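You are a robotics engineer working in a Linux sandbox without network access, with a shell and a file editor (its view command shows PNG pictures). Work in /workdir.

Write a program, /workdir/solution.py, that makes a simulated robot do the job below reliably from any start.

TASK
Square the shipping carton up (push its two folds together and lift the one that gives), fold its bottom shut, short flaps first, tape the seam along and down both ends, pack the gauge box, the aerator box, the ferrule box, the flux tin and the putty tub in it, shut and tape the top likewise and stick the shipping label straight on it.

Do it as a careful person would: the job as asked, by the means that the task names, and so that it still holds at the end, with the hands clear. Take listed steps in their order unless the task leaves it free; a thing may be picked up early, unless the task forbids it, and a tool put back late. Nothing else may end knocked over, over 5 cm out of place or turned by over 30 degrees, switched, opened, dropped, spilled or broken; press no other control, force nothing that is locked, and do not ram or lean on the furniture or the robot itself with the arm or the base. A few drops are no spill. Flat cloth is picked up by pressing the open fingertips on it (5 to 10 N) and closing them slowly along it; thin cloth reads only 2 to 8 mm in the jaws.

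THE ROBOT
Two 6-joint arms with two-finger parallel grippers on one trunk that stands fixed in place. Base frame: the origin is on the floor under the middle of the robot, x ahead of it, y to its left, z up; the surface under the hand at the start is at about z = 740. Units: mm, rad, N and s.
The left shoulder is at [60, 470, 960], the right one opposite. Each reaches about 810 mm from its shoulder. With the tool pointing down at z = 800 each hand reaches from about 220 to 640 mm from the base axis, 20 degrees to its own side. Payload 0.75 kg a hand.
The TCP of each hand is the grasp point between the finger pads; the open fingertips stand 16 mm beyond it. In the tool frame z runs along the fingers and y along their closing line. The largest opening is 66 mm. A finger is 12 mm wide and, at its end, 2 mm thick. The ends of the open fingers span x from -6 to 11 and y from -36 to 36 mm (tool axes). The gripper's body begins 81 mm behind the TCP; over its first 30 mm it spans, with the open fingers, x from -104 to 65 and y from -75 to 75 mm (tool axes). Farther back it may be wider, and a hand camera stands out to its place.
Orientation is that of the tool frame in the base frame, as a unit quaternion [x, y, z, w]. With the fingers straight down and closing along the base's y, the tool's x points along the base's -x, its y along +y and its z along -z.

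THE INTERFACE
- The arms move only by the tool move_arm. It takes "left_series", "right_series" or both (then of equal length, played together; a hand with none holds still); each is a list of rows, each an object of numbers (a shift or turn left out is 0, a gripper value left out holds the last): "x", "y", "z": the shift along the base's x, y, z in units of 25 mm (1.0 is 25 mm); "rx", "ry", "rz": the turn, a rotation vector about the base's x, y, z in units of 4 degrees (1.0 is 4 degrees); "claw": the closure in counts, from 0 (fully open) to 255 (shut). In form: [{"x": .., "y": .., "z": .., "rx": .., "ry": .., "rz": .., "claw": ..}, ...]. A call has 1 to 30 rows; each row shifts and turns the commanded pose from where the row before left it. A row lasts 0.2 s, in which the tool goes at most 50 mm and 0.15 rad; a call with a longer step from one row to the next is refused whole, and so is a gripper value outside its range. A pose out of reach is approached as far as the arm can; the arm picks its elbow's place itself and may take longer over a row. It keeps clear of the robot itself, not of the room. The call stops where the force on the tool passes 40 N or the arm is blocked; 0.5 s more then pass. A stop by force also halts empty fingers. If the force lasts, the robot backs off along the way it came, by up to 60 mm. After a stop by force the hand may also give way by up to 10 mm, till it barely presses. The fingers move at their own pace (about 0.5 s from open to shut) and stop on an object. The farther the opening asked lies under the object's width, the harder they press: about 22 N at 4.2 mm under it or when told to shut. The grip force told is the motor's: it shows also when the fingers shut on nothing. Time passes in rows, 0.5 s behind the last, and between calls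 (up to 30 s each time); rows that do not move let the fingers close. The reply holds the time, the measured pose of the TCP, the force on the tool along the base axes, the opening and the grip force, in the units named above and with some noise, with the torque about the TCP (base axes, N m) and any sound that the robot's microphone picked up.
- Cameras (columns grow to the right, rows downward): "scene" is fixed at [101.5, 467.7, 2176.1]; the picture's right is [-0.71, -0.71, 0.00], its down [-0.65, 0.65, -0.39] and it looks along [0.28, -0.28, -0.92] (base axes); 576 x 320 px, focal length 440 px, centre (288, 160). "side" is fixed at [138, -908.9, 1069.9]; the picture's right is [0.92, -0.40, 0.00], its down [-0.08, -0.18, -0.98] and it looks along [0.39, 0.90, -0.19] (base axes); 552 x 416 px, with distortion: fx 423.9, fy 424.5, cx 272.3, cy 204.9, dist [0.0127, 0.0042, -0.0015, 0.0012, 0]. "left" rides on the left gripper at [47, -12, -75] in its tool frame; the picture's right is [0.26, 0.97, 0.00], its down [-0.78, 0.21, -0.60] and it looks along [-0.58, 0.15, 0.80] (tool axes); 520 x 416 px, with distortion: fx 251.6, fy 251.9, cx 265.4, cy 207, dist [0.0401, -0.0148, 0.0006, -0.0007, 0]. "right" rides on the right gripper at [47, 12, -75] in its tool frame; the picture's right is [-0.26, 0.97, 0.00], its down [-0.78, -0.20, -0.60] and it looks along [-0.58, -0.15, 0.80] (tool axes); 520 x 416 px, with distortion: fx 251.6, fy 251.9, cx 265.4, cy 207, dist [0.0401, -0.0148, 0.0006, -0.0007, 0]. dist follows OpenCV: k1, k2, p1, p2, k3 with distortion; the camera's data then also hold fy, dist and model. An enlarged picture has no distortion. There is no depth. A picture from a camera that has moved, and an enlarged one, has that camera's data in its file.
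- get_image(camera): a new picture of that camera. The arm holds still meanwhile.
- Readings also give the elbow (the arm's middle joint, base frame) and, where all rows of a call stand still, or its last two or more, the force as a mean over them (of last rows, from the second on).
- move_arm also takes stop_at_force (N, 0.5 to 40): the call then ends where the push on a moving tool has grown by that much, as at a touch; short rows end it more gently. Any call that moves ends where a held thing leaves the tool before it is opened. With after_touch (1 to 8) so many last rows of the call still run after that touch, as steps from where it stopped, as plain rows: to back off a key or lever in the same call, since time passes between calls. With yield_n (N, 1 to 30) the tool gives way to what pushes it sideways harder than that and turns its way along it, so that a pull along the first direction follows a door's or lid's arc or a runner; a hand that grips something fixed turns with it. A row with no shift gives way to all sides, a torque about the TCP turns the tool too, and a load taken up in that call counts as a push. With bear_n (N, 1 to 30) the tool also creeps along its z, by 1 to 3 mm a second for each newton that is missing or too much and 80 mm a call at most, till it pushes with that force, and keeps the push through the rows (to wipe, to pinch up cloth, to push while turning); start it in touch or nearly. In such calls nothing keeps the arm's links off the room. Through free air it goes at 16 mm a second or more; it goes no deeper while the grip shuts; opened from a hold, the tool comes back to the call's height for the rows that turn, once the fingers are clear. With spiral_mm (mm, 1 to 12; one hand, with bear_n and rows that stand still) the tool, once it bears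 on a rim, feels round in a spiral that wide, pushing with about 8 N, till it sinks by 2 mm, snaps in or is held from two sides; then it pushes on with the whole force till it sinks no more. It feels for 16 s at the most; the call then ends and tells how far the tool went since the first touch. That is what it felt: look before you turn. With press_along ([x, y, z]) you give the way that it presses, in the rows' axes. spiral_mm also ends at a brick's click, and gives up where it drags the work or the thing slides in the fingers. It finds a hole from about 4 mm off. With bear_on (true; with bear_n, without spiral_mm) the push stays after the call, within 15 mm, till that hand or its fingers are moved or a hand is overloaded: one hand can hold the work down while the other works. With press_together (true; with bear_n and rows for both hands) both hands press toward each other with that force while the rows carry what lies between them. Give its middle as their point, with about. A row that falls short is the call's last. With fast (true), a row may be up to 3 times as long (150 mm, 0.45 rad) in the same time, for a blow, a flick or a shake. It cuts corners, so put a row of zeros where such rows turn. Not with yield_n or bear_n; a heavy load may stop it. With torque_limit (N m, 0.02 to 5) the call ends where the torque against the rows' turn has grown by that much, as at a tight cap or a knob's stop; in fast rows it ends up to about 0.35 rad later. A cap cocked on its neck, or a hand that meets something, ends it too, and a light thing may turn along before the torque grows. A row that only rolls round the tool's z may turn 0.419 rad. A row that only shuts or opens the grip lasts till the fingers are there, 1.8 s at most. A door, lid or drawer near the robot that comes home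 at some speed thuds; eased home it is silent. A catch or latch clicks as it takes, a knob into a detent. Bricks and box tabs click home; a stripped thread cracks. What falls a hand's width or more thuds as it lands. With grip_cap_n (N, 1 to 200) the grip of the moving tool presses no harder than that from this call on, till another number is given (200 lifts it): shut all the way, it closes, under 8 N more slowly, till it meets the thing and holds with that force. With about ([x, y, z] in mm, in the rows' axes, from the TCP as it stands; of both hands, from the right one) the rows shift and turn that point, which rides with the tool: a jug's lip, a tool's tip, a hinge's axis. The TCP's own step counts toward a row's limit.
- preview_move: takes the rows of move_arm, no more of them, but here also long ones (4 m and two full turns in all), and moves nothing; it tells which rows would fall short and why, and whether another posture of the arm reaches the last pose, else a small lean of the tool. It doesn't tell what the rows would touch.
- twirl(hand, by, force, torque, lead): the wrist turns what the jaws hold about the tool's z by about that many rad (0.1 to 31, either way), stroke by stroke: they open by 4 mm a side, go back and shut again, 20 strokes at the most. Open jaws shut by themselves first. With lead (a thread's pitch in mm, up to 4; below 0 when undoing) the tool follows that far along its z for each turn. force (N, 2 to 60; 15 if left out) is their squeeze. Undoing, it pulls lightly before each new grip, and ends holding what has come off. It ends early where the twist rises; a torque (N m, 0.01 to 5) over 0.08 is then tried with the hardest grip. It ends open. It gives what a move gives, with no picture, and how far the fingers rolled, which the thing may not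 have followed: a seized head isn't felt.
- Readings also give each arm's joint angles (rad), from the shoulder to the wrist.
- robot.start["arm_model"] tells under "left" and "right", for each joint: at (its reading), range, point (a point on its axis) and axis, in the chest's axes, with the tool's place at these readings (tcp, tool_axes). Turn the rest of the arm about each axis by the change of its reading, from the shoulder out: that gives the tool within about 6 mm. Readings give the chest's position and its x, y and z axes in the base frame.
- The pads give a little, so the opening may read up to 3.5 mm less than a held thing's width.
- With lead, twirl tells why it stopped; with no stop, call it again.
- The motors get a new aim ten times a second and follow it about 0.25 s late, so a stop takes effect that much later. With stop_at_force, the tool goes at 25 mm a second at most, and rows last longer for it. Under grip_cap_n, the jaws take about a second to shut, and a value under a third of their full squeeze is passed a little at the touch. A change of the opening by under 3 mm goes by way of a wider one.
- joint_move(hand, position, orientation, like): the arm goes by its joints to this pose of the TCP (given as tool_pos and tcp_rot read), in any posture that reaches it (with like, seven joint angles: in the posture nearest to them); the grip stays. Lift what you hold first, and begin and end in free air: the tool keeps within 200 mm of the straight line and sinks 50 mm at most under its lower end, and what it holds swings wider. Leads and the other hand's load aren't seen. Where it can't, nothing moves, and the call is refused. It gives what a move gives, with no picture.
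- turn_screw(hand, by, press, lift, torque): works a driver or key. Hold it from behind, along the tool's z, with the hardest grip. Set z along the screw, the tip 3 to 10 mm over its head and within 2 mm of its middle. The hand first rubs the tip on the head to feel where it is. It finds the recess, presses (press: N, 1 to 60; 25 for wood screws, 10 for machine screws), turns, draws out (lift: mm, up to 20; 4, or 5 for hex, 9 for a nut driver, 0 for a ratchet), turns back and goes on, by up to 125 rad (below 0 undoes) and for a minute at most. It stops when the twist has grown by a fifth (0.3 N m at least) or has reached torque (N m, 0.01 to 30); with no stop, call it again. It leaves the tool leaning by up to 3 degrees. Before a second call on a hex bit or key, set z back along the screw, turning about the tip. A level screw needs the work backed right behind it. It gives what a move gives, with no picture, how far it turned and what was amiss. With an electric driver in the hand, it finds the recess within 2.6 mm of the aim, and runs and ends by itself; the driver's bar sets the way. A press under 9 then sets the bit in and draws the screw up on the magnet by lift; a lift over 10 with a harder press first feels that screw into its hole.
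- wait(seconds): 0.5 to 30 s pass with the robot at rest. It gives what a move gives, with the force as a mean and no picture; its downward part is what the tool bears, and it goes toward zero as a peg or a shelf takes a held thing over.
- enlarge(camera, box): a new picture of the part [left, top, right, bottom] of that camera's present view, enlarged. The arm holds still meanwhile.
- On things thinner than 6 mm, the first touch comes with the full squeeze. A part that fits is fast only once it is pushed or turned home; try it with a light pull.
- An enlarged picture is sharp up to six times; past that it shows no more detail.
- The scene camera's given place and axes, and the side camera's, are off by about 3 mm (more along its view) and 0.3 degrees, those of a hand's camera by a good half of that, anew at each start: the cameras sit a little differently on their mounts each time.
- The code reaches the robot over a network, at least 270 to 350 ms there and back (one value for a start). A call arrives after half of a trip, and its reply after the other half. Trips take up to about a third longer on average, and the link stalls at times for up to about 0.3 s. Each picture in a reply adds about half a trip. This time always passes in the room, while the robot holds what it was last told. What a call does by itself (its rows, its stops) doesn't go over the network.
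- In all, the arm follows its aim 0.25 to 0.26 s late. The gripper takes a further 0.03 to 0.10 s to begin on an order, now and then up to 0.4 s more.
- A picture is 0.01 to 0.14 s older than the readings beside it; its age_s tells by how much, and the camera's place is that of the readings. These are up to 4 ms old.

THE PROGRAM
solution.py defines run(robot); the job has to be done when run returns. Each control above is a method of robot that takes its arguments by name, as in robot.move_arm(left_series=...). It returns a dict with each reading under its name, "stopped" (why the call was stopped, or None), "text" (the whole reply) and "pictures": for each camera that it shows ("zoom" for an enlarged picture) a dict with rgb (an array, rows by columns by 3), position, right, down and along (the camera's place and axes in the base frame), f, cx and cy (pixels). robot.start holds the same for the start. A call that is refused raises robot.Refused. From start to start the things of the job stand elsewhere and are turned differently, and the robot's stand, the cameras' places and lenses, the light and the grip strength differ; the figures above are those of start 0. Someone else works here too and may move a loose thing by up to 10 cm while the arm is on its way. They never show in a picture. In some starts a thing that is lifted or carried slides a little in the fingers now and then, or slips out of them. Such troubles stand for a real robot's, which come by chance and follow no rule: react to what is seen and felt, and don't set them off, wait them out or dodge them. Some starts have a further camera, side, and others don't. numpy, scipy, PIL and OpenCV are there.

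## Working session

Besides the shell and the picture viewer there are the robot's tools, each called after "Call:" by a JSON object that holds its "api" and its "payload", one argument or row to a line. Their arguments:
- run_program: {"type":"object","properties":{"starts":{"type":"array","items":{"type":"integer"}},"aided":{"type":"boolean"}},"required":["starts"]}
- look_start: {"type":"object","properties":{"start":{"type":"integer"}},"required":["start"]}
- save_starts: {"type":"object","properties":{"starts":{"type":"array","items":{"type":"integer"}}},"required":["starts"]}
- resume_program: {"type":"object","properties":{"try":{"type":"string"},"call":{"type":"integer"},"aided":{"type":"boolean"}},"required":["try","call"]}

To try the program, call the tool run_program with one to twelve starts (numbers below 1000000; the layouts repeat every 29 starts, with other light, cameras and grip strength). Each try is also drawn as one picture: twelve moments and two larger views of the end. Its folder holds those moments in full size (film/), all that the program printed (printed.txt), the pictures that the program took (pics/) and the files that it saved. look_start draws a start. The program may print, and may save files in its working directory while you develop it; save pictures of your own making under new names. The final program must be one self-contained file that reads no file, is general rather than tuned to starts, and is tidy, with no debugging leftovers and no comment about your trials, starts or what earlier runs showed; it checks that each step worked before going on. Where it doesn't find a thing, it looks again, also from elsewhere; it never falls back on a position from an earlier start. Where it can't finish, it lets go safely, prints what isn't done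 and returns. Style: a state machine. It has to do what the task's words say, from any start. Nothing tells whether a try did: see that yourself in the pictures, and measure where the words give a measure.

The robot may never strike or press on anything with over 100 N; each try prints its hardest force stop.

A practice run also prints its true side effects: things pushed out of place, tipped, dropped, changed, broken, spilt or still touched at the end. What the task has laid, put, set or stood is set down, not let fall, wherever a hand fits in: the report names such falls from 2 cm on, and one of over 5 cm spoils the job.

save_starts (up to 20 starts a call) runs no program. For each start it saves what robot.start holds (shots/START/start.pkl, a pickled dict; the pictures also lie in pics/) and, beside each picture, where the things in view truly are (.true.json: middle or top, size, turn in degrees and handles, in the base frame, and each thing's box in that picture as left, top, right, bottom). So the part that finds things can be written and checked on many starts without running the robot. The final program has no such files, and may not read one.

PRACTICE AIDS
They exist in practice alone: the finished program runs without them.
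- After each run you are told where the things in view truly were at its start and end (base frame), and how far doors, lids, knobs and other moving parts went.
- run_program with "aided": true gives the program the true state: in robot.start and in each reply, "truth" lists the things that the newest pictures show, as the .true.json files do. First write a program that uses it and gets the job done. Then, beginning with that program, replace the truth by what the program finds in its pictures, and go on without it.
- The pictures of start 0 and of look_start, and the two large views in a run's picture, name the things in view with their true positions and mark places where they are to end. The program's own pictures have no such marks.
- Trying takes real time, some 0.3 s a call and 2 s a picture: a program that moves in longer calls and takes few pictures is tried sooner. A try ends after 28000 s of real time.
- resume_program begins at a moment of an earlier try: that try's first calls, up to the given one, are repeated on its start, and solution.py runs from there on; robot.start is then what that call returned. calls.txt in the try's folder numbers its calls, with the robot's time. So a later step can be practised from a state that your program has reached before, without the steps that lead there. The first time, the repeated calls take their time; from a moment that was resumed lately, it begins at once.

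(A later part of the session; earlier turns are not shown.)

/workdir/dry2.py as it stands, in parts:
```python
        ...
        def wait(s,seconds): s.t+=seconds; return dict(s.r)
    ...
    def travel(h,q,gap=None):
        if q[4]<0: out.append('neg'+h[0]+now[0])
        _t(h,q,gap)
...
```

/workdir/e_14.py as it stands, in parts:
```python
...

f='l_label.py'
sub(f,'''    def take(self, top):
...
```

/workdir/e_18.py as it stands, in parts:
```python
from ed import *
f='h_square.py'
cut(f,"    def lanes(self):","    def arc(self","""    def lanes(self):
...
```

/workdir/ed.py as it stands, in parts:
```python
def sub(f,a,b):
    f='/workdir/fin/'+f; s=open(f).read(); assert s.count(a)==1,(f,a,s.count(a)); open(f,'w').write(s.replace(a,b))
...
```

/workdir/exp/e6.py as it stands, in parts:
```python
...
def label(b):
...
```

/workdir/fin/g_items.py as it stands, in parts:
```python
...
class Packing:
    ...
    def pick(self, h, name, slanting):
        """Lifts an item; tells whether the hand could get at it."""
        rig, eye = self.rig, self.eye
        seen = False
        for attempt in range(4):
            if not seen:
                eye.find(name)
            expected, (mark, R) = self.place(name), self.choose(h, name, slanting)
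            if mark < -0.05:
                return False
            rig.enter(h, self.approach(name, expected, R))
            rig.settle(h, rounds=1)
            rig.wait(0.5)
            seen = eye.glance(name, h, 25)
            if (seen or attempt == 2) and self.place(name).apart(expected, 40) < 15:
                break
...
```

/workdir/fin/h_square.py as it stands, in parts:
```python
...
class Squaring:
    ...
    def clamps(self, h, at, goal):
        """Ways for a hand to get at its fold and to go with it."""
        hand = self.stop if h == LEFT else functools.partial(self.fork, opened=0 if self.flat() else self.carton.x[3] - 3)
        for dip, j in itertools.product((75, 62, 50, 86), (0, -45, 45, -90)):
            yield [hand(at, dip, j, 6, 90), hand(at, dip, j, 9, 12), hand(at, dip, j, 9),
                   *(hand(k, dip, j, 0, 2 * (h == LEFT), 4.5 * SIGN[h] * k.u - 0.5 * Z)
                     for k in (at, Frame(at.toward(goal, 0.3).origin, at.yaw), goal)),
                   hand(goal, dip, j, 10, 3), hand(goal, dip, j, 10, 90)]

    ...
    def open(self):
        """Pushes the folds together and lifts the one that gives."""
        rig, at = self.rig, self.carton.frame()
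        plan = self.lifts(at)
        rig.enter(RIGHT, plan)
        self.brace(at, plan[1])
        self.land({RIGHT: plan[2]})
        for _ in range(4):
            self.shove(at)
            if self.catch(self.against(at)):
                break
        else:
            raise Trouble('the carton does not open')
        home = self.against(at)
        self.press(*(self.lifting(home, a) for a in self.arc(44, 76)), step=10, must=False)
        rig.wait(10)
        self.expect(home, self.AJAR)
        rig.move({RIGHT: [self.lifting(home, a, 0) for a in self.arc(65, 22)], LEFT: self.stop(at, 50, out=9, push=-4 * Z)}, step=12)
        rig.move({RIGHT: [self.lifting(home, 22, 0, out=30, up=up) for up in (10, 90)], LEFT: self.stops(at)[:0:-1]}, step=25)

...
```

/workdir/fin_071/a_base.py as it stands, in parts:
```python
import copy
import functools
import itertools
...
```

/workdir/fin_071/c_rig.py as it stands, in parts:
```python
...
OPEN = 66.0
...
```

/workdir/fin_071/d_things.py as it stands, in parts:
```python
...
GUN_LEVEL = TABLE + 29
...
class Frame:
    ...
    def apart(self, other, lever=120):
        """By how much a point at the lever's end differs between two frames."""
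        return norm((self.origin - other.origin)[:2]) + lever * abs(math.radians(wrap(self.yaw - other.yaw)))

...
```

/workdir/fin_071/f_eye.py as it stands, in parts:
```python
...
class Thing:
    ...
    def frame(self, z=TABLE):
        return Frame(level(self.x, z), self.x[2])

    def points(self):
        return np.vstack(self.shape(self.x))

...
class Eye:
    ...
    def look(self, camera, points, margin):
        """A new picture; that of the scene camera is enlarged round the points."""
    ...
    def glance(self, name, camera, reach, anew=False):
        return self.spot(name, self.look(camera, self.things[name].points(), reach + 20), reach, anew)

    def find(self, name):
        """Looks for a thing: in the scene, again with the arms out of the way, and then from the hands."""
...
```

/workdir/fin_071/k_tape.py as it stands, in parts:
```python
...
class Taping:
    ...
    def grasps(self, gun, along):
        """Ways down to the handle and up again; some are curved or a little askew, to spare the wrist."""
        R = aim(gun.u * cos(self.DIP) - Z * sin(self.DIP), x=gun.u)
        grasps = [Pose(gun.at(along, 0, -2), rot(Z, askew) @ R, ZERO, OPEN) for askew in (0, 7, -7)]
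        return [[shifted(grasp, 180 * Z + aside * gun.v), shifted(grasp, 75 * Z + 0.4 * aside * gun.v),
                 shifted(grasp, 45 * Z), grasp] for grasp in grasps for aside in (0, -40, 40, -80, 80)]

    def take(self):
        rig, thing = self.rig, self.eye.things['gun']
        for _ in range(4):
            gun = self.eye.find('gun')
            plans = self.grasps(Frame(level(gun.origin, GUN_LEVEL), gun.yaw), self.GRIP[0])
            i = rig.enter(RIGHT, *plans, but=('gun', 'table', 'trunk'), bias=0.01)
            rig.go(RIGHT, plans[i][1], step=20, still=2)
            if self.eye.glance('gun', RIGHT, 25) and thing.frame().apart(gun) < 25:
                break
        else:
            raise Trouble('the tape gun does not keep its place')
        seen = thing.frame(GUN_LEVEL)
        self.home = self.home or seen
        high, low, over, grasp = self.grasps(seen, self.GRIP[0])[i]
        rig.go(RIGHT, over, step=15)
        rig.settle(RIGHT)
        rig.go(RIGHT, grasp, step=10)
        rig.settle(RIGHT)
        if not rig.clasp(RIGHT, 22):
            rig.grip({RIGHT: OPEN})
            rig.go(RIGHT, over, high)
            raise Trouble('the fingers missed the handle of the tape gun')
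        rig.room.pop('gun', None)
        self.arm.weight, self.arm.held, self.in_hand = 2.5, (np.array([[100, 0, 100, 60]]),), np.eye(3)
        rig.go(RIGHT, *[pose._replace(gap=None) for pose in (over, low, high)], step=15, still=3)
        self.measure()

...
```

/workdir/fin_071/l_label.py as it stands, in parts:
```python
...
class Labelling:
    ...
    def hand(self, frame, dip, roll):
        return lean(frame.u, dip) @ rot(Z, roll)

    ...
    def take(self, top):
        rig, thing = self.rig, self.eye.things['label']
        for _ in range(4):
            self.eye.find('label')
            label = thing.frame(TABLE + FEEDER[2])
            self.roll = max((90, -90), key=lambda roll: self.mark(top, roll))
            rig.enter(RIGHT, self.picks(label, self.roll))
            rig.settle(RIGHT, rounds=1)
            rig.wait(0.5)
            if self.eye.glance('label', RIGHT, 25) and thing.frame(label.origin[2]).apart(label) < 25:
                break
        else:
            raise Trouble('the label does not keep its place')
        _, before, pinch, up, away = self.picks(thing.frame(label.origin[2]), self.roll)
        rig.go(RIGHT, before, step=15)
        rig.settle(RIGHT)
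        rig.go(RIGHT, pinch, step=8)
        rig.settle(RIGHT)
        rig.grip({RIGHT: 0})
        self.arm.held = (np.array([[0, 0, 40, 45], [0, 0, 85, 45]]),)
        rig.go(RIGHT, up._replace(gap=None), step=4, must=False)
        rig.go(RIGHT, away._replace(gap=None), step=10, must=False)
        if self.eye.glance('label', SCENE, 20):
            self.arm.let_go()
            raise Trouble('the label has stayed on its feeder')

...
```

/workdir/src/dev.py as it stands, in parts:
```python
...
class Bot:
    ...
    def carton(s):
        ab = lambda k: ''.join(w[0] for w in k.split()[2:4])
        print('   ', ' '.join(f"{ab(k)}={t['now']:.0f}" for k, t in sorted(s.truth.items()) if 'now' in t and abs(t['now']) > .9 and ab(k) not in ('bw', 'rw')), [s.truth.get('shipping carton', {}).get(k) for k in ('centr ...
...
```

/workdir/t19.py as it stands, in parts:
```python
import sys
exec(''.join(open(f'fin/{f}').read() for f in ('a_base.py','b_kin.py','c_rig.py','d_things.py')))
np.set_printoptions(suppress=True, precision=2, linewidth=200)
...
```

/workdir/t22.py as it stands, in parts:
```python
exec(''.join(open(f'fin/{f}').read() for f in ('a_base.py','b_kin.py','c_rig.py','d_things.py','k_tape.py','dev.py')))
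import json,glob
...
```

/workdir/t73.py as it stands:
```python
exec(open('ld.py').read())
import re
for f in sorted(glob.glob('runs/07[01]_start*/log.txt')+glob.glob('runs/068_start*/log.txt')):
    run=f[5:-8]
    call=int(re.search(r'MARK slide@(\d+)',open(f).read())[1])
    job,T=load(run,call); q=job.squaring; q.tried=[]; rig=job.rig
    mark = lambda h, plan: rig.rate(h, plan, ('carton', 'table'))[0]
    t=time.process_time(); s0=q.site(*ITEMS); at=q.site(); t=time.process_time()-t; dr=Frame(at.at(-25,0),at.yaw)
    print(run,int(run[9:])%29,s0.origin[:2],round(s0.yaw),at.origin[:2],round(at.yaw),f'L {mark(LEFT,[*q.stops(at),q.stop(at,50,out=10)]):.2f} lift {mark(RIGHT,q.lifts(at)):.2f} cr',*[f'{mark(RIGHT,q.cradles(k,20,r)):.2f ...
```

```bash
cd /workdir && sed -i "s/^    call=int/    if 'MARK slide' not in open(f).read(): continue\n    call=int/" t73.py && python3 t73.py | sort -k2 -n; cat fin/f_eye.py
```

```text
071_start203 0 [480.  35.] -90 [480. -10.] -97 L 0.12 lift 0.14 cr 0.12 0.27 0.12 0.27 tip 0.23 t1
070_start175 1 [480. -40.] -90 [480. -40.] -90 L 0.11 lift 0.27 cr 0.11 0.26 0.11 0.26 tip 0.23 t0
068_start118 2 [480. -40.] -90 [450. -55.] -90 L 0.12 lift 0.18 cr 0.11 0.27 0.12 0.27 tip 0.23 t1
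071_start205 2 [480. -40.] -90 [465. -55.] -97 L 0.12 lift 0.25 cr 0.12 0.27 0.12 0.27 tip 0.22 t0
068_start119 3 [456.4  63.9] -105 [456.4  63.9] -105 L 0.13 lift 0.26 cr 0.08 0.27 0.07 0.11 tip 0.13 t2
071_start206 3 [458.8  60.4] -105 [458.8  60.4] -105 L 0.12 lift 0.26 cr 0.08 0.27 0.07 0.12 tip 0.14 t2
070_start178 4 [480.   5.] -90 [480.   5.] -90 L 0.11 lift 0.21 cr 0.11 0.26 0.11 0.23 tip 0.23 t0
071_start207 4 [480.   5.] -90 [480.   5.] -90 L 0.11 lift 0.13 cr 0.11 0.26 0.11 0.23 tip 0.23 t0
071_start208 5 [480. -10.] -90 [480. -10.] -90 L 0.10 lift 0.23 cr 0.11 0.27 0.11 0.26 tip 0.21 t0
068_start123 7 [473.4  37.2] -90 [473.4  37.2] -90 L 0.12 lift 0.09 cr 0.11 0.24 0.04 0.04 tip 0.23 t0
071_start210 7 [468.1  38.6] -90 [468.1  38.6] -90 L 0.12 lift 0.02 cr 0.12 0.25 0.06 0.08 tip 0.23 t0
070_start182 8 [480. -10.] -90 [480. -10.] -90 L 0.13 lift 0.09 cr 0.11 0.27 0.11 0.27 tip 0.23 t0
071_start211 8 [479.7 -55.4] -101 [479.7 -55.4] -101 L 0.09 lift 0.14 cr 0.12 0.27 0.12 0.27 tip 0.23 t0
071_start212 9 [480. -40.] -90 [480. -40.] -90 L 0.12 lift 0.27 cr 0.11 0.27 0.11 0.26 tip 0.22 t0
071_start213 10 [480.   5.] -90 [480.   5.] -90 L 0.11 lift 0.25 cr 0.10 0.25 0.10 0.22 tip 0.26 t0
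070_start186 12 [480. -40.] -90 [480. -40.] -90 L 0.11 lift 0.27 cr 0.11 0.26 0.11 0.26 tip 0.23 t0
070_start158 13 [465.  50.] -90 [480.  35.] -97 L 0.12 lift 0.02 cr 0.12 0.26 0.07 0.10 tip 0.16 t1
070_start159 14 [465. -10.] -104 [465. -10.] -104 L 0.11 lift 0.25 cr 0.11 0.25 0.10 0.25 tip 0.12 t1
071_start217 14 [465.   5.] -104 [465.   5.] -104 L 0.12 lift 0.25 cr 0.10 0.25 0.09 0.25 tip 0.08 t1
070_start160 15 [480. -10.] -90 [480. -10.] -90 L 0.11 lift 0.10 cr 0.11 0.26 0.11 0.26 tip 0.22 t0
070_start161 16 [465.  35.] -104 [465.  35.] -104 L 0.12 lift 0.03 cr 0.10 0.27 0.09 0.25 tip 0.23 t2
071_start219 16 [465.  35.] -104 [465.  35.] -104 L 0.11 lift 0.11 cr 0.10 0.27 0.09 0.25 tip 0.23 t2
068_start133 17 [465.  35.] -104 [465.  35.] -104 L 0.11 lift 0.16 cr 0.10 0.27 0.09 0.25 tip 0.23 t2
068_start134 18 [480. -10.] -90 [480. -10.] -90 L 0.13 lift 0.18 cr 0.10 0.25 0.10 0.25 tip 0.24 t0
070_start164 19 [480. -40.] -90 [480. -40.] -90 L 0.12 lift 0.27 cr 0.11 0.27 0.11 0.27 tip 0.23 t0
068_start136 20 [480. -25.] -90 [480. -25.] -90 L 0.11 lift 0.02 cr 0.11 0.27 0.11 0.27 tip 0.23 t0
070_start166 21 [480. -10.] -90 [480. -10.] -90 L 0.12 lift 0.13 cr 0.10 0.25 0.10 0.25 tip 0.25 t0
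070_start167 22 [465.  50.] -104 [465.  50.] -104 L 0.11 lift 0.18 cr 0.09 0.27 0.08 0.17 tip 0.19 t2
071_start225 22 [465.  35.] -104 [480.  20.] -104 L 0.11 lift -0.00 cr 0.11 0.27 0.09 0.25 tip 0.23 t3
070_start168 23 [465.   5.] -104 [465.   5.] -104 L 0.11 lift 0.18 cr 0.10 0.24 0.08 0.25 tip 0.26 t1
068_start140 24 [480. -40.] -90 [435. -40.] -90 L 0.12 lift 0.24 cr 0.10 0.25 0.10 0.25 tip 0.23 t0
068_start141 25 [480. -10.] -90 [480. -10.] -90 L 0.12 lift 0.07 cr 0.10 0.25 0.10 0.25 tip 0.24 t0
068_start142 26 [451.3  25.9] -84 [451.3  25.9] -84 L 0.13 lift 0.27 cr 0.11 0.26 0.11 0.23 tip 0.23 t0
068_start114 27 [465.  50.] -97 [465.  50.] -97 L 0.12 lift 0.19 cr 0.10 0.25 0.05 0.08 tip 0.14 t1
068_start115 28 [465.  50.] -104 [465.  50.] -104 L 0.07 lift 0.20 cr 0.09 0.27 0.08 0.17 tip 0.21 t2


# ---------------------------------------------------------------- looking for things

SCENE = 'scene'
CAMERA = vec(47, 0, -75)   # a hand's camera, in the tool's axes
RESTS = (vec(215, 400, 1000), vec(200, 190, 960))
LOOKOUTS = [vec(x, y, TABLE) for x in (400, 620) for y in (-450, -150, 150, 400)]


def remounted(camera, by):
    return Pose(camera.p + camera.R @ by[:3], camera.R @ spin(np.radians(by[3:])))


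class Thing:
    """What a thing looks like, and the numbers of its shape: as last seen, or as expected till it is found."""

    def __init__(self, name, colours, shape, x, spread, turns, bulk=None):
        self.name, self.colours, self.turns, self.found = name, colours, turns, False
        self.become(shape, x, spread, bulk)

    def become(self, shape, x, spread, bulk=None, others=()):
        """others: what else the numbers after its place and heading may be."""
        self.shape, self.x, self.spread, self.bulk, self.others = shape, np.array(x, float), spread, bulk or shape, others

    def frame(self, z=TABLE):
        return Frame(level(self.x, z), self.x[2])

    def points(self):
        return np.vstack(self.shape(self.x))

    def paint(self, picture, card=0.0):
        """The picture as it is to be read for this thing, and how far each pixel may belong to it; card: the carton's pixels."""
        share, scale = picture.share(*self.colours), min(float(picture.scale(self.points().mean(0))), 2.5)
        disc = lambda radius: cv2.getStructuringElement(cv2.MORPH_ELLIPSE, (2 * math.ceil(radius * scale) + 1,) * 2)
        if self.name not in ('carton', 'gun'):   # there is print on it
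            if self.name != 'label':
                near = cv2.dilate(cv2.morphologyEx(share, cv2.MORPH_OPEN, disc(1)), disc(30)) * (1 - card)
                share = np.minimum(share + near * picture.share('white' if self.name in ITEMS else 'brown'), 1)
            share = cv2.morphologyEx(share, cv2.MORPH_CLOSE, disc(5 if self.name == 'signboard' else 2.5))
        if self.name == 'label':   # what is dark round it is its feeder, not an arm
            picture = copy.copy(picture)
            picture.dark = 0 * picture.dark
        return picture, share


class Eye:
    """Finds things. All places are as the scene camera has them; the arms are calibrated to agree."""

    def __init__(self, rig):
        self.rig = rig
        self.lens = {name: Picture(data) for name, data in rig.robot.start['pictures'].items()}
        self.table = {}   # its tint and lightness in each camera
        self.gauge(SCENE, self.lens[SCENE], vec(480, 0), 300)
        self.mount = {h: np.zeros(6) for h in SIDES}   # how a hand's camera sits off its given place
        tool = rig.arm[RIGHT].reading
        self.seat = Pose((self.lens[RIGHT].reported.p - tool.p) @ tool.R, tool.R.T @ self.lens[RIGHT].reported.R)
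        self.things = {thing.name: thing for thing in (
            Thing('carton', ('brown',), lying_carton, (450, 0, -90, 2), (20, 20, 5, 0.1), range(-45, 46, 5)),
            Thing('signboard', ('white',), signboard, (700, 0, 0), (30, 30, 8), range(-32, 33, 8)),
            Thing('gun', ('orange', 'red'), lying_gun, (400, -450, 0), (20, 20, 8), range(-180, 180, 10), gun_bulk),
            Thing('label', ('white',), solid(LABEL, TABLE + FEEDER[2]), (650, -380, 0), (20, 20, 8), range(-56, 57, 8), feeder),
            *(Thing(name, (item.colour,), lying_item(item), (480, 230, 0, 0), (10, 10, 0.01 if item.round else 8, 0.01),
                    [0] if item.round else range(0, 180, 10)) for name, item in ITEMS.items()))}

    def gauge(self, camera, picture, middle, reach):
        grey = picture.grey(middle, reach)
        self.table[camera] = grey, picture.lightness(grey, middle, reach, 105.0)

    def camera(self, h, picture, error=None, mount=None):
        """Where a hand's camera truly was."""
        return remounted(self.rig.arm[h].correct(picture.reported, picture.joints, error),
                         self.mount[h] if mount is None else mount)

    def look(self, camera, points, margin):
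        """A new picture; that of the scene camera is enlarged round the points."""
        lens = self.lens[camera]
        low, high = np.zeros(2), lens.size
        if camera == SCENE:
            pixels = lens.pixel(np.vstack([points + margin * heading(a) for a in range(0, 360, 45)]))
            low = np.clip(pixels.min(0), 0, lens.size - 60)
            high = np.clip(pixels.max(0), low + 60, lens.size)
        box = [int(k) for k in (*low, *high)]
        picture = Picture(self.rig.call('enlarge', camera=camera, box=box)['pictures']['zoom'])
        middle, reach = points.mean(0), max(np.ptp(points, axis=0).max() / 2 + margin, 150)
        if camera in SIDES:
            picture.joints = self.rig.arm[camera].joints
            picture.camera = self.camera(camera, picture)
        if camera not in self.table:
            self.gauge(camera, picture, middle, reach)
        grey, usual = self.table[camera]
        picture.develop(grey, min(max(picture.lightness(grey, middle, reach, usual), 0.7 * usual), 1.15 * usual))
        if camera == SCENE:
            picture.screen(np.vstack([arm.balls() for arm in self.rig.arm.values()]))
        return picture

    def match(self, picture, thing, reach, turns):
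        """The best fit of a thing within reach of its last place, if it is a good one."""
        cover = lambda other: picture.cover(other.shape(other.x)) if other.found else 0.0
        picture, share = thing.paint(picture, cover(self.things['carton']) if thing.name == 'signboard' else 0.0)
        for name in ('signboard', 'gun'):
            if thing.name not in (name, 'carton'):
                share = share * (1 - cover(self.things[name]))
        size = np.ptp(thing.points(), axis=0).max()
        cell, best = 3 if size < 150 else 5, Fit(thing.x, 0.0, 1.0)
        worth = lambda found: found.match * found.seen + 0.45 * (1 - found.seen)
        for rest in (thing.x[3:], *thing.others):
            mark, x = search(picture, share, thing.shape, np.r_[thing.x[:3], rest], reach, turns, cell)
            found = fit(picture, share, thing.shape, x, thing.spread, (2.5 * cell, 6, 4, 3))
            if mark > 0.3 and found.seen > 0.38 and worth(found) > worth(best) + 0.03:
                best = found
            if best.match > 0.85 and best.seen > 0.5:
                break
        return best if best.match > (0.42 if thing.name in (*ITEMS, 'signboard') else 0.6) else None

    def spot(self, name, picture, reach, anew=False):
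        """Tells whether a picture shows the thing, and takes down where."""
        thing = self.things[name]
        anew = anew or not thing.found or len(thing.turns) == 1
        found = self.match(picture, thing, reach, thing.turns if anew else range(-24, 25, 4))
        if found:
            thing.x, thing.found = found.x, True
            self.enter_up(name)
        return bool(found)

    def enter_up(self, name):
        thing = self.things[name]
        self.rig.room[name] = [bounds(part) for part in thing.bulk(thing.x)]

    def glance(self, name, camera, reach, anew=False):
        return self.spot(name, self.look(camera, self.things[name].points(), reach + 20), reach, anew)

    def find(self, name):
        """Looks for a thing: in the scene, again with the arms out of the way, and then from the hands."""
        thing, rig = self.things[name], self.rig
        if thing.found and self.glance(name, SCENE, 40):
            return thing.frame()
        free = [h for h in SIDES if not rig.arm[h].held]
        for rest in RESTS:
            self.rest(*free, where=rest)
            if self.glance(name, SCENE, 130 if thing.found and rest is RESTS[0] else 380, True):
                return thing.frame()
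        for target in [thing.points().mean(0)] * thing.found + sorted(LOOKOUTS, key=lambda p: norm(p[:2] - thing.x[:2])):
            for h in free:
                views = self.views(h, target) if target[1] * SIGN[h] > -200 else []
                if views:
                    rig.travel(h, min(views, key=lambda q: np.abs(q - rig.arm[h].q).sum()))
                    rig.wait(0.5)
                    thing.x[:2] = target[:2]
                    seen = self.glance(name, h, 200, True)
                    self.rest(h)
                    if seen:
                        return thing.frame()
                    break
        raise Trouble(f'the {name} is nowhere to be seen')

    def confirm(self):
        """Looks again, with the hands over it, whether the carton has been moved meanwhile."""
        thing = self.things['carton']
        as_it_was = copy.copy(thing)
        as_it_was.others, as_it_was.spread = (), (*thing.spread[:3], *[0.3] * (len(thing.x) - 3))
        found = self.match(self.look(SCENE, thing.points(), 140), as_it_was, 120, range(-24, 25, 4))
        if found and Frame(level(found.x, TABLE), found.x[2]).apart(thing.frame()) > 14:
            raise Trouble('the carton is no longer where it was')

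    def peer(self, h, target, facing):
        """A picture of a point of a wall from a hand's camera, or None if the arm has no view of it."""
        rig = self.rig
        views = self.views(h, target, 230, (40, 52), bearing(-facing) + vec(0, 25, -25))
        if not views:
            return None
        rig.travel(h, min(views, key=lambda q: np.abs(q - rig.arm[h].q).sum()), OPEN)
        rig.wait(0.5)
        return self.look(h, target[None], 100)

    def rest(self, *hands, where=RESTS[0]):
        """Takes hands out of the scene camera's view of the table."""
        for h in hands:
            p = where * vec(1, SIGN[h], 1)
            if norm(self.rig.arm[h].goal.p - p) > 20:
                self.rig.enter(h, *([Pose(p, aim(-Z, x=side * Y))] for side in (1, -1)))

    def views(self, h, target, away=330, tilts=(12, 28, 42), azimuths=range(0, 360, 45)):
        """Postures in which a hand's camera sees a point from above it."""
        found, boxes, other = [], self.rig.obstacles(), self.rig.arm[OTHER[h]].balls()
        for tilt, azimuth, roll in itertools.product(tilts, azimuths, range(0, 360, 60)):
            way = heading(azimuth) * sin(tilt) - Z * cos(tilt)
            pose = touch(target - away * way, aim(way, x=heading(roll)) @ rot(Y, 22), CAMERA)
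            found += [q for q in postures(h, pose)[:1] if slack(q) > 0.2 and clearance(arm_balls(h, q, OPEN), boxes, other) > away / 7]
        return found

    def calibrate(self, h):
        """Finds how far an arm's readings are off, from varied views of the flat carton and of what lies beside it."""
        rig, carton = self.rig, self.things['carton']
        before = self.find('carton')
        beside = [thing.points().mean(0) for thing in self.things.values()
                  if thing.found and thing.name in (ITEMS if h == LEFT else ('gun', 'label'))]
        chosen, pictures = [], []
        for target, count in ((carton.points().mean(0), 5), (np.mean(beside or [carton.points().mean(0)], 0), 3)):
            views = np.array(self.views(h, target))
            for _ in range(count):
                apart = [np.linalg.norm(views - q, axis=1) for q, _ in chosen or [(rig.arm[h].q, None)]]
                chosen.append((views[np.min(apart, 0).argmax()], count == 5))
        while chosen:
            chosen.sort(key=lambda view: -np.abs(view[0] - rig.arm[h].q).max())
            q, centred = chosen.pop()
            rig.travel(h, q, OPEN)
            rig.wait(0.5)
            pictures.append((self.look(h, carton.points(), 100), centred))
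        self.rest(h)
        if self.find('carton').apart(before) > 5:
            raise Trouble('the carton was moved during the calibration')
        self.adjust(h, pictures)

    def adjust(self, h, pictures):
        """Fits the errors of an arm and of its camera so that the pictures show the things where they are."""
        carton, arm = self.things['carton'], self.rig.arm[h]
        things = [thing for thing in self.things.values() if thing.found and thing.name != 'signboard']
        shapes = {thing: thing.shape(thing.x) for thing in things}
        painted = {(p, thing): thing.paint(p) for p, _ in pictures for thing in things
                   if thing is carton or p.shows(p.pixel(thing.points().mean(0)))}
        edges = {}
        for p in (p for p, centred in pictures if centred):
            x = search(*painted[p, carton], carton.shape, carton.x, 70, range(-12, 13, 3), 5)[1]
            x = fit(*painted[p, carton], carton.shape, x, carton.spread, (16, 12)).x
            edges[p, carton] = outline(*painted[p, carton], carton.shape(x), 14)[0]

        def errors(k):
            cameras = {p: self.camera(h, p, k[:9], k[9:15]) for p, _ in pictures}
            shapes[carton] = carton.shape(carton.x + vec(0, 0, k[15], 0))
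            return np.concatenate([misfit(p, found, shapes[thing], cameras[p]) for (p, thing), found in edges.items()]) / 2

        spread = vec(*[2.5] * 6, 8, 8, 4, *[1.5] * 3, *[0.2] * 3, 0.4)
        e = solve(errors, 0 * spread, 0 * spread, spread, 15, 4)
        for reach in (12, 8, 6, 4, 3):
            for (p, thing), (shown, share) in painted.items():
                p.camera = shown.camera = self.camera(h, p, e[:9], e[9:15])
                if (p, thing) in edges or reach < 10:
                    edges[p, thing] = outline(shown, share, shapes[thing], reach)[0]
            e = solve(errors, e, 0 * e, spread, reach / 6)
        if len(errors(e)) < 500 or np.median(np.abs(errors(e))) > 0.6:
            raise Trouble(f'the views from the {h} hand do not agree')
        arm.recalibrate(e[:9])
        self.mount[h] = e[9:15]

    def held_gun(self, axes, grip):
        """The roller's place and the gun's axes in the right tool's, if it was gripped with these axes at this point."""
        picture = self.look(RIGHT, np.array([level(self.rig.arm[RIGHT].goal.p, TABLE)]), 200)
        picture.camera = remounted(self.seat, self.mount[RIGHT])
        shares, spread = (picture.share('red'), picture.share('orange')), vec(8, 1.5, 5, 3, 8, 3)

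        def seat(x):
            R = axes @ spin(np.radians(x[3:]))
            return R @ (x[:3] - grip), R

        fits = []
        for droop, twist in itertools.product((2, 12, 22, 32), (0, -5)):
            x = expected = vec(0, -twist / 3, 0, 0, droop, twist)
            for reach in (10, 8, 6, 4, 3, 2):
                edges = [outline(picture, share, [part], reach)[0] for share, part in zip(shares, gun_parts(*seat(x)))]
                errors = lambda k: np.concatenate([misfit(picture, found, [part])
                                                   for found, part in zip(edges, gun_parts(*seat(k)))])
                x = solve(errors, x, expected, spread, reach / 4)
            fits.append((np.clip(1 - np.abs(errors(x)), 0, 1).sum(), x))
        mark, x = max(fits, key=lambda found: found[0])
        if mark < 20:
            raise Trouble('the tape gun is not to be seen in the fingers')
        handle, R = seat(x)
        return handle + R @ ROLLER, R
```

```bash
cd /workdir && cat > e_19.py <<'E'
from ed import *
f='k_tape.py'
sub(f,"""        for _ in range(4):
            gun = self.eye.find('gun')
""","""        seen = False
        for _ in range(4):
            gun = thing.frame() if seen else self.eye.find('gun')
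""")
sub(f,"""            if self.eye.glance('gun', RIGHT, 25) and thing.frame().apart(gun) < 25:
""","""            seen = self.eye.glance('gun', RIGHT, 25)
            if seen and thing.frame().apart(gun) < 25:
""")
sub(f,"""        seen = thing.frame(GUN_LEVEL)
        self.home = self.home or seen
        high, low, over, grasp = self.grasps(seen, self.GRIP[0])[i]
""","""        gun = thing.frame(GUN_LEVEL)
        self.home = self.home or gun
        high, low, over, grasp = self.grasps(gun, self.GRIP[0])[i]
""")
f='l_label.py'
sub(f,"""        for _ in range(4):
            self.eye.find('label')
""","""        seen = False
        for _ in range(4):
            if not seen:
                self.eye.find('label')
""")
sub(f,"""            if self.eye.glance('label', RIGHT, 25) and thing.frame(label.origin[2]).apart(label) < 25:
""","""            seen = self.eye.glance('label', RIGHT, 25)
            if seen and thing.frame(label.origin[2]).apart(label) < 25:
""")
sub('f_eye.py',"""            rig.travel(h, q, OPEN)
            rig.wait(0.5)
            pictures.append((self.look(h, carton.points(), 100), centred))
""","""            with contextlib.suppress(Trouble):   # one view fewer will do
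                rig.travel(h, q, OPEN)
                rig.wait(0.5)
                pictures.append((self.look(h, carton.points(), 100), centred))
""")
sub('a_base.py',"import copy\n","import contextlib\nimport copy\n")
sub('h_square.py',"hand(k, dip, j, 0, 2 * (h == LEFT), 4.5","hand(k, dip, j, 0, 2 if h == LEFT else 1, 4.5")
E
python3 e_19.py; ls runs/071_start211; sed -n 200,204p runs/071_start211/calls.txt | cut -c1-400; time (seq 0 28 | xargs -P 2 -n 5 timeout 550 python3 dry2.py | grep -v JUMP | sed -E 's/fold2?\(arms=3\)//g; s/take_gun\(r:gun=3\)//; s/take_label\(r:table=-3\)//' | sort -n)
```

```text
calls.txt
film
film.png
log.txt
marks.pkl
pics
printed.txt
solution.py
200 408.5 s enlarge
201 410.4 s move_arm
202 411.6 s move_arm
203 412.8 s move_arm
204 415.0 s move_arm
0 t1249 ga[340, 374] pu[476, 470] fe[580, 470] site[480, 35, -90] | square(limr=-0.03)    
1 t1273 pu[340, 327] ae[412, 327] fe[484, 327] fl[340, 327] site[480, -40, -90] |   
2 t1224 ga[580, 354] pu[580, 258] fe[340, 354] site[495, -55, -97] |   
3 t1184 ga[305, 344] fe[393, 344] site[452, 60, -105] |    
4 t1259 ga[468, 418] ae[468, 334] fe[340, 418] site[480, -10, -90] |    
5 t1297 ae[339, 378] fe[339, 306] pu[523, 378] ga[603, 378] site[480, -10, -90] |   
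6 t1228 pu[303, 407] fe[391, 359] site[480, 35, -104] |    
7 t1185 fe[329, 483] ae[569, 375] site[475, 35, -90] |    
8 t1259 ga[340, 409] fe[340, 313] fl[508, 409] pu[580, 361] site[480, 5, -90] |    
9 t1245 fe[580, 339] ga[588, 255] fl[444, 339] site[480, -40, -90] |   
10 t1236 fe[543, 385] ae[615, 385] pu[383, 301] site[480, 5, -90] |   
11 t1237 ga[520, 366] pu[600, 366] fl[584, 282] site[480, -10, -90] |   
12 t1253 ga[428, 372] pu[580, 372] fe[572, 288] site[480, -40, -90] negrtake_label |   
13 t1238 ga[325, 462] fe[325, 366] pu[485, 354] site[465, -10, -90] |    
14 t1339 fl[340, 387] ae[340, 303] ga[420, 387] fe[412, 291] site[465, 5, -104] negrtake_label |    
15 t1193 pu[423, 397] fe[575, 397] site[488, -7, -87] negrtake_label |   
16 t1248 ga[340, 488] fl[420, 488] fe[524, 356] pu[596, 404] site[425, 85, -90] | square(limr=-0.07)    
17 t1184 fe[383, 397] site[465, 35, -104] |    
18 t1221 ga[340, 294] fe[476, 414] fl[340, 414] site[480, -10, -90] |    
19 t1261 ga[420, 380] pu[340, 380] fe[588, 380] site[480, -40, -90] |   
20 t1237 ga[395, 388] pu[387, 304] fe[579, 388] site[480, -10, -90] |   
21 t1246 ga[300, 392] fl[300, 296] pu[452, 404] site[480, -10, -90] negrtake_label |    
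22 t1285 ga[318, 332] fl[502, 464] pu[502, 380] site[465, -10, -90] negrtake_label |    
23 t1241 ga[393, 331] pu[321, 319] fe[513, 451] site[465, 5, -104] |    
24 t177 ga[338, 303] fl[410, 303] pu[482, 303] ae[415, -45] ae[415, -45] ae[415, -45] ae[415, -45] TROUBLE clear: an item still lies on the carton |
25 t1215 ga[314, 439] fe[314, 343] site[449, -13, -91] |   
26 t1198 ga[291, 432] pu[379, 432] site[443, 22, -84] |   
27 t1279 fl[340, 527] ae[340, 443] ga[340, 347] fe[412, 407] site[465, 35, -97] |    
28 t1224 ae[282, 514] fl[282, 358] neglclear site[465, 35, -104] negrtake_label |    
real	2m31.479s
user	4m53.768s
sys	0m0.373s
```

```bash
cd /workdir && ls && wc -l fin/*.py && cat mk3.sh && cat dry2.py | head -150
```

```text
__pycache__
bendlog.py
cal.pkl
cv.py
data
dry.py
dry2.py
dry60.py
dryA.txt
dryB.txt
dryr.py
e1.py
e_1.py
e_10.py
e_11.py
e_12.py
e_13.py
e_14.py
e_15.py
e_16.py
e_17.py
e_18.py
e_19.py
e_2.py
e_3.py
e_4.py
e_5.py
e_6.py
e_7.py
e_8.py
e_9.py
ed.py
exp
fin
fin_059
fin_060
fin_061
fin_062
fin_063
fin_068
fin_069
fin_070
fin_071
last.sh
ld.py
lg.sh
m.png
m0.png
m1.png
m2.png
mk.sh
mk2.sh
mk3.sh
mon.sh
mont.py
pic.py
pics
resume.txt
runs
shots
sm.sh
solution.py
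src
start0
t1.py
t10.py
t11.py
t12.py
t13.py
t14.py
t15.py
t16.py
t17.py
t18.py
t19.py
t2.py
t20.py
t21.py
t22.py
t23.py
t24.py
t25.py
t26.py
t27.py
t28.py
t29.py
t3.py
t30.py
t31.py
t32.py
t33.py
t34.py
t35.py
t36.py
t37.py
t38.py
t39.py
t4.py
t40.py
t5.py
t50.py
t6.py
t60.py
t61.py
t62.py
t63.py
t64.py
t65.py
t66.py
t67.py
t68.py
t7.py
t70.py
t71.py
t72.py
t73.py
t74.py
t75.py
t76.py
t8.py
t9.py
t_look.py
tl.py
trimstat.py
vl.py
vl60.py
   133 fin/a_base.py
   109 fin/b_kin.py
   344 fin/c_rig.py
   111 fin/d_things.py
    97 fin/dev.py
   193 fin/e_sight.py
   270 fin/f_eye.py
   288 fin/g_items.py
   355 fin/h_square.py
   151 fin/i_fold.py
   104 fin/j_turn.py
   161 fin/k_tape.py
   100 fin/l_label.py
   237 fin/y_job.py
     4 fin/z_run.py
  2657 total
#!/bin/bash
# the clean build
cd /workdir; cat fin/[a-z]_*.py > solution.py; python3 -m py_compile solution.py
"""Kinematic dry run of the job on a layout: python3 dry2.py start [-v]"""
from vl import *
import types,traceback
def dry(S,verbose=False):
    st=pickle.load(open(f'shots/{S}/start.pkl','rb')); T=truth(S); LOG={}; now=['']
    class Rob:
        start=st; Refused=KeyError; t=0; n=0
        def __init__(s): s.r=dict(st,stopped=None,text=''); s.pose={h:Pose(np.array(st[h+'_tool_pos']),Rotation.from_quat(st[h+'_tcp_rot']).as_matrix()) for h in SIDES}; s.q={h:np.array(st[h+'_joint angles'])[[0,1,3,4,5,6]] for h in SIDES}
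        def put(s,h,pose,q=None):
            s.pose[h]=pose; q=posture_near(h,pose,s.q[h] if q is None else q); sw=np.abs(q-s.q[h]).max(); s.q[h]=q
            s.r[h+'_tool_pos']=pose.p; s.r[h+'_tcp_rot']=Rotation.from_matrix(pose.R).as_quat(); s.r[h+'_joint angles']=np.insert(q,2,0)
            L=LOG.setdefault(now[0],{}); upd=lambda k,v:L.__setitem__(k,min(L.get(k,999),v))
            upd('lim'+h[0],min((q-Q_MIN).min(),(Q_MAX-q).min(),q[2]-.35)); upd('swing'+h[0],.6-sw); a=job.rig.arm[h]; b=arm_balls(h,q,a.gap,a.held)
            upd('arms',clearance(b,[],arm_balls(OTHER[h],s.q[OTHER[h]],job.rig.arm[OTHER[h]].gap,job.rig.arm[OTHER[h]].held)))
            for n,boxes in job.rig.room.items():
                if n not in('lane','carton') and not(n in ITEMS and now[0] in('clear','pack')): upd(h[0]+':'+n[:5],clearance(b[6:] if n in('table','gun','label') else b,boxes))
        def move_arm(s,**k):
            s.n+=1; s.t+=.9
            for i in range(len(next(iter(k.values())))):
                s.t+=.2
                for h in SIDES:
                    if h+'_series' in k:
                        w=k[h+'_series'][i]; s.put(h,Pose(s.pose[h].p+25*vec(*[w.get(a,0) for a in 'xyz']),spin(np.radians([4*w.get('r'+a,0) for a in 'xyz']))@s.pose[h].R))
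            return dict(s.r)
        def joint_move(s,hand,position,orientation,like): print('JUMP',now[0]); s.put(hand,Pose(np.array(position),Rotation.from_quat(orientation).as_matrix()),np.array(like)[[0,1,3,4,5,6]]); return dict(s.r)
        def wait(s,seconds): s.t+=seconds; return dict(s.r)
    Arm.command=lambda self,pose:(setattr(self,'q',posture_near(self.side,pose,self.q)),Pose(pose.p,pose.R))[1]
    rob=Rob(); job=Job(rob); eye=job.eye; Rig.holds=lambda *a:True; Rig.nudge=lambda *a:None
    P=Picture(st['pictures']['scene']); P.develop(*eye.table[SCENE]); sb=eye.things['signboard']; sb.x=eye.match(P,sb,250,sb.turns).x
    for n,t in eye.things.items():
        k=T.get({'carton':'shipping carton','label':'shipping label'}.get(n,n))
        if k: t.x[:3]=*k['centre'][:2],wrap(k['yaw']+90,180) if n=='label' else k['yaw']
        elif n=='gun':
            f=eye.match(P,t,200,[10]); t.x[:]=f.x if f else {1:(405,-574,10),14:(405,-524,10)}.get(S,(405,-524,10))
        elif n in ITEMS: print('no',n)
        t.found=True; eye.enter_up(n)
    eye.calibrate=lambda h:None; eye.confirm=lambda:None
    eye.look=lambda *a:None; eye.spot=lambda n,*a:(eye.enter_up(n),True)[1]; eye.adjust=lambda *a:None
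    def held(axes,grip): R=axes@rot(Y,12); return R@(ROLLER-grip+vec(8,0,0)),R
    eye.held_gun=held; job.taping.covered=lambda *a:np.ones(20); job.taping.has_gun=lambda:job.taping.in_hand is not None; _g=eye.glance; eye.glance=lambda n,c,r,*a:(False if n=='label' and r==20 else _g(n,c,r,*a)); eye.look=lambda *a:1; moved=[]; _f=job.packing.fetch; job.packing.fetch=lambda n:(_f(n),moved.append(n[:2]+str(job.packing.place(n).origin[:2].round().astype(int).tolist())))
    state='survey'; seq=[]; out=[]; _t=job.rig.travel
    def travel(h,q,gap=None):
        if q[4]<0: out.append('neg'+h[0]+now[0])
        _t(h,q,gap)
    job.rig.travel=travel
    try:
        for _ in range(70):
            now[0]=state+('2' if job.rim==RIM_ON_BOTTOM and state in('fold','tape','inspect') else '')
            if state=='square' and job.carton.x[3]<8: out.append('site%s'%job.carton.x[:3].round().astype(int).tolist())
            seq.append(state[:6]+str(int(rob.t))); state=getattr(job,state)()
            if not state: break
    except Trouble as e: out.append(f'TROUBLE {now[0]}: {e}')
    except Exception: traceback.print_exc()
    out=[o for o in out if o not in("neglsquare","negrturn","negrcarry")]; LOG={s:{k:v for k,v in L.items() if not(k[:3]=="swi" and abs(v+.1)<.01) and not(s=="take_label" and k=="r:label")} for s,L in LOG.items()}
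    bad=[f"{s}({' '.join(f'{k}={v:.2f}' if k[:3] in('lim','swi') else f'{k}={v:.0f}' for k,v in L.items() if v<(0 if k[:3] in('lim','swi') else 3) and not(k[2:]=='table' and s in('clear','take_gun','stow_gun','pack')))})" for s,L in LOG.items()]
    print(S,f't{rob.t:.0f}',*moved,*out,'|',*[b for b in bad if '()' not in b],flush=True)
    if '-v' in sys.argv: print(*seq)
    return job
if __name__=='__main__':
    for S in sys.argv[1:]: S.isdigit() and dry(int(S))
```

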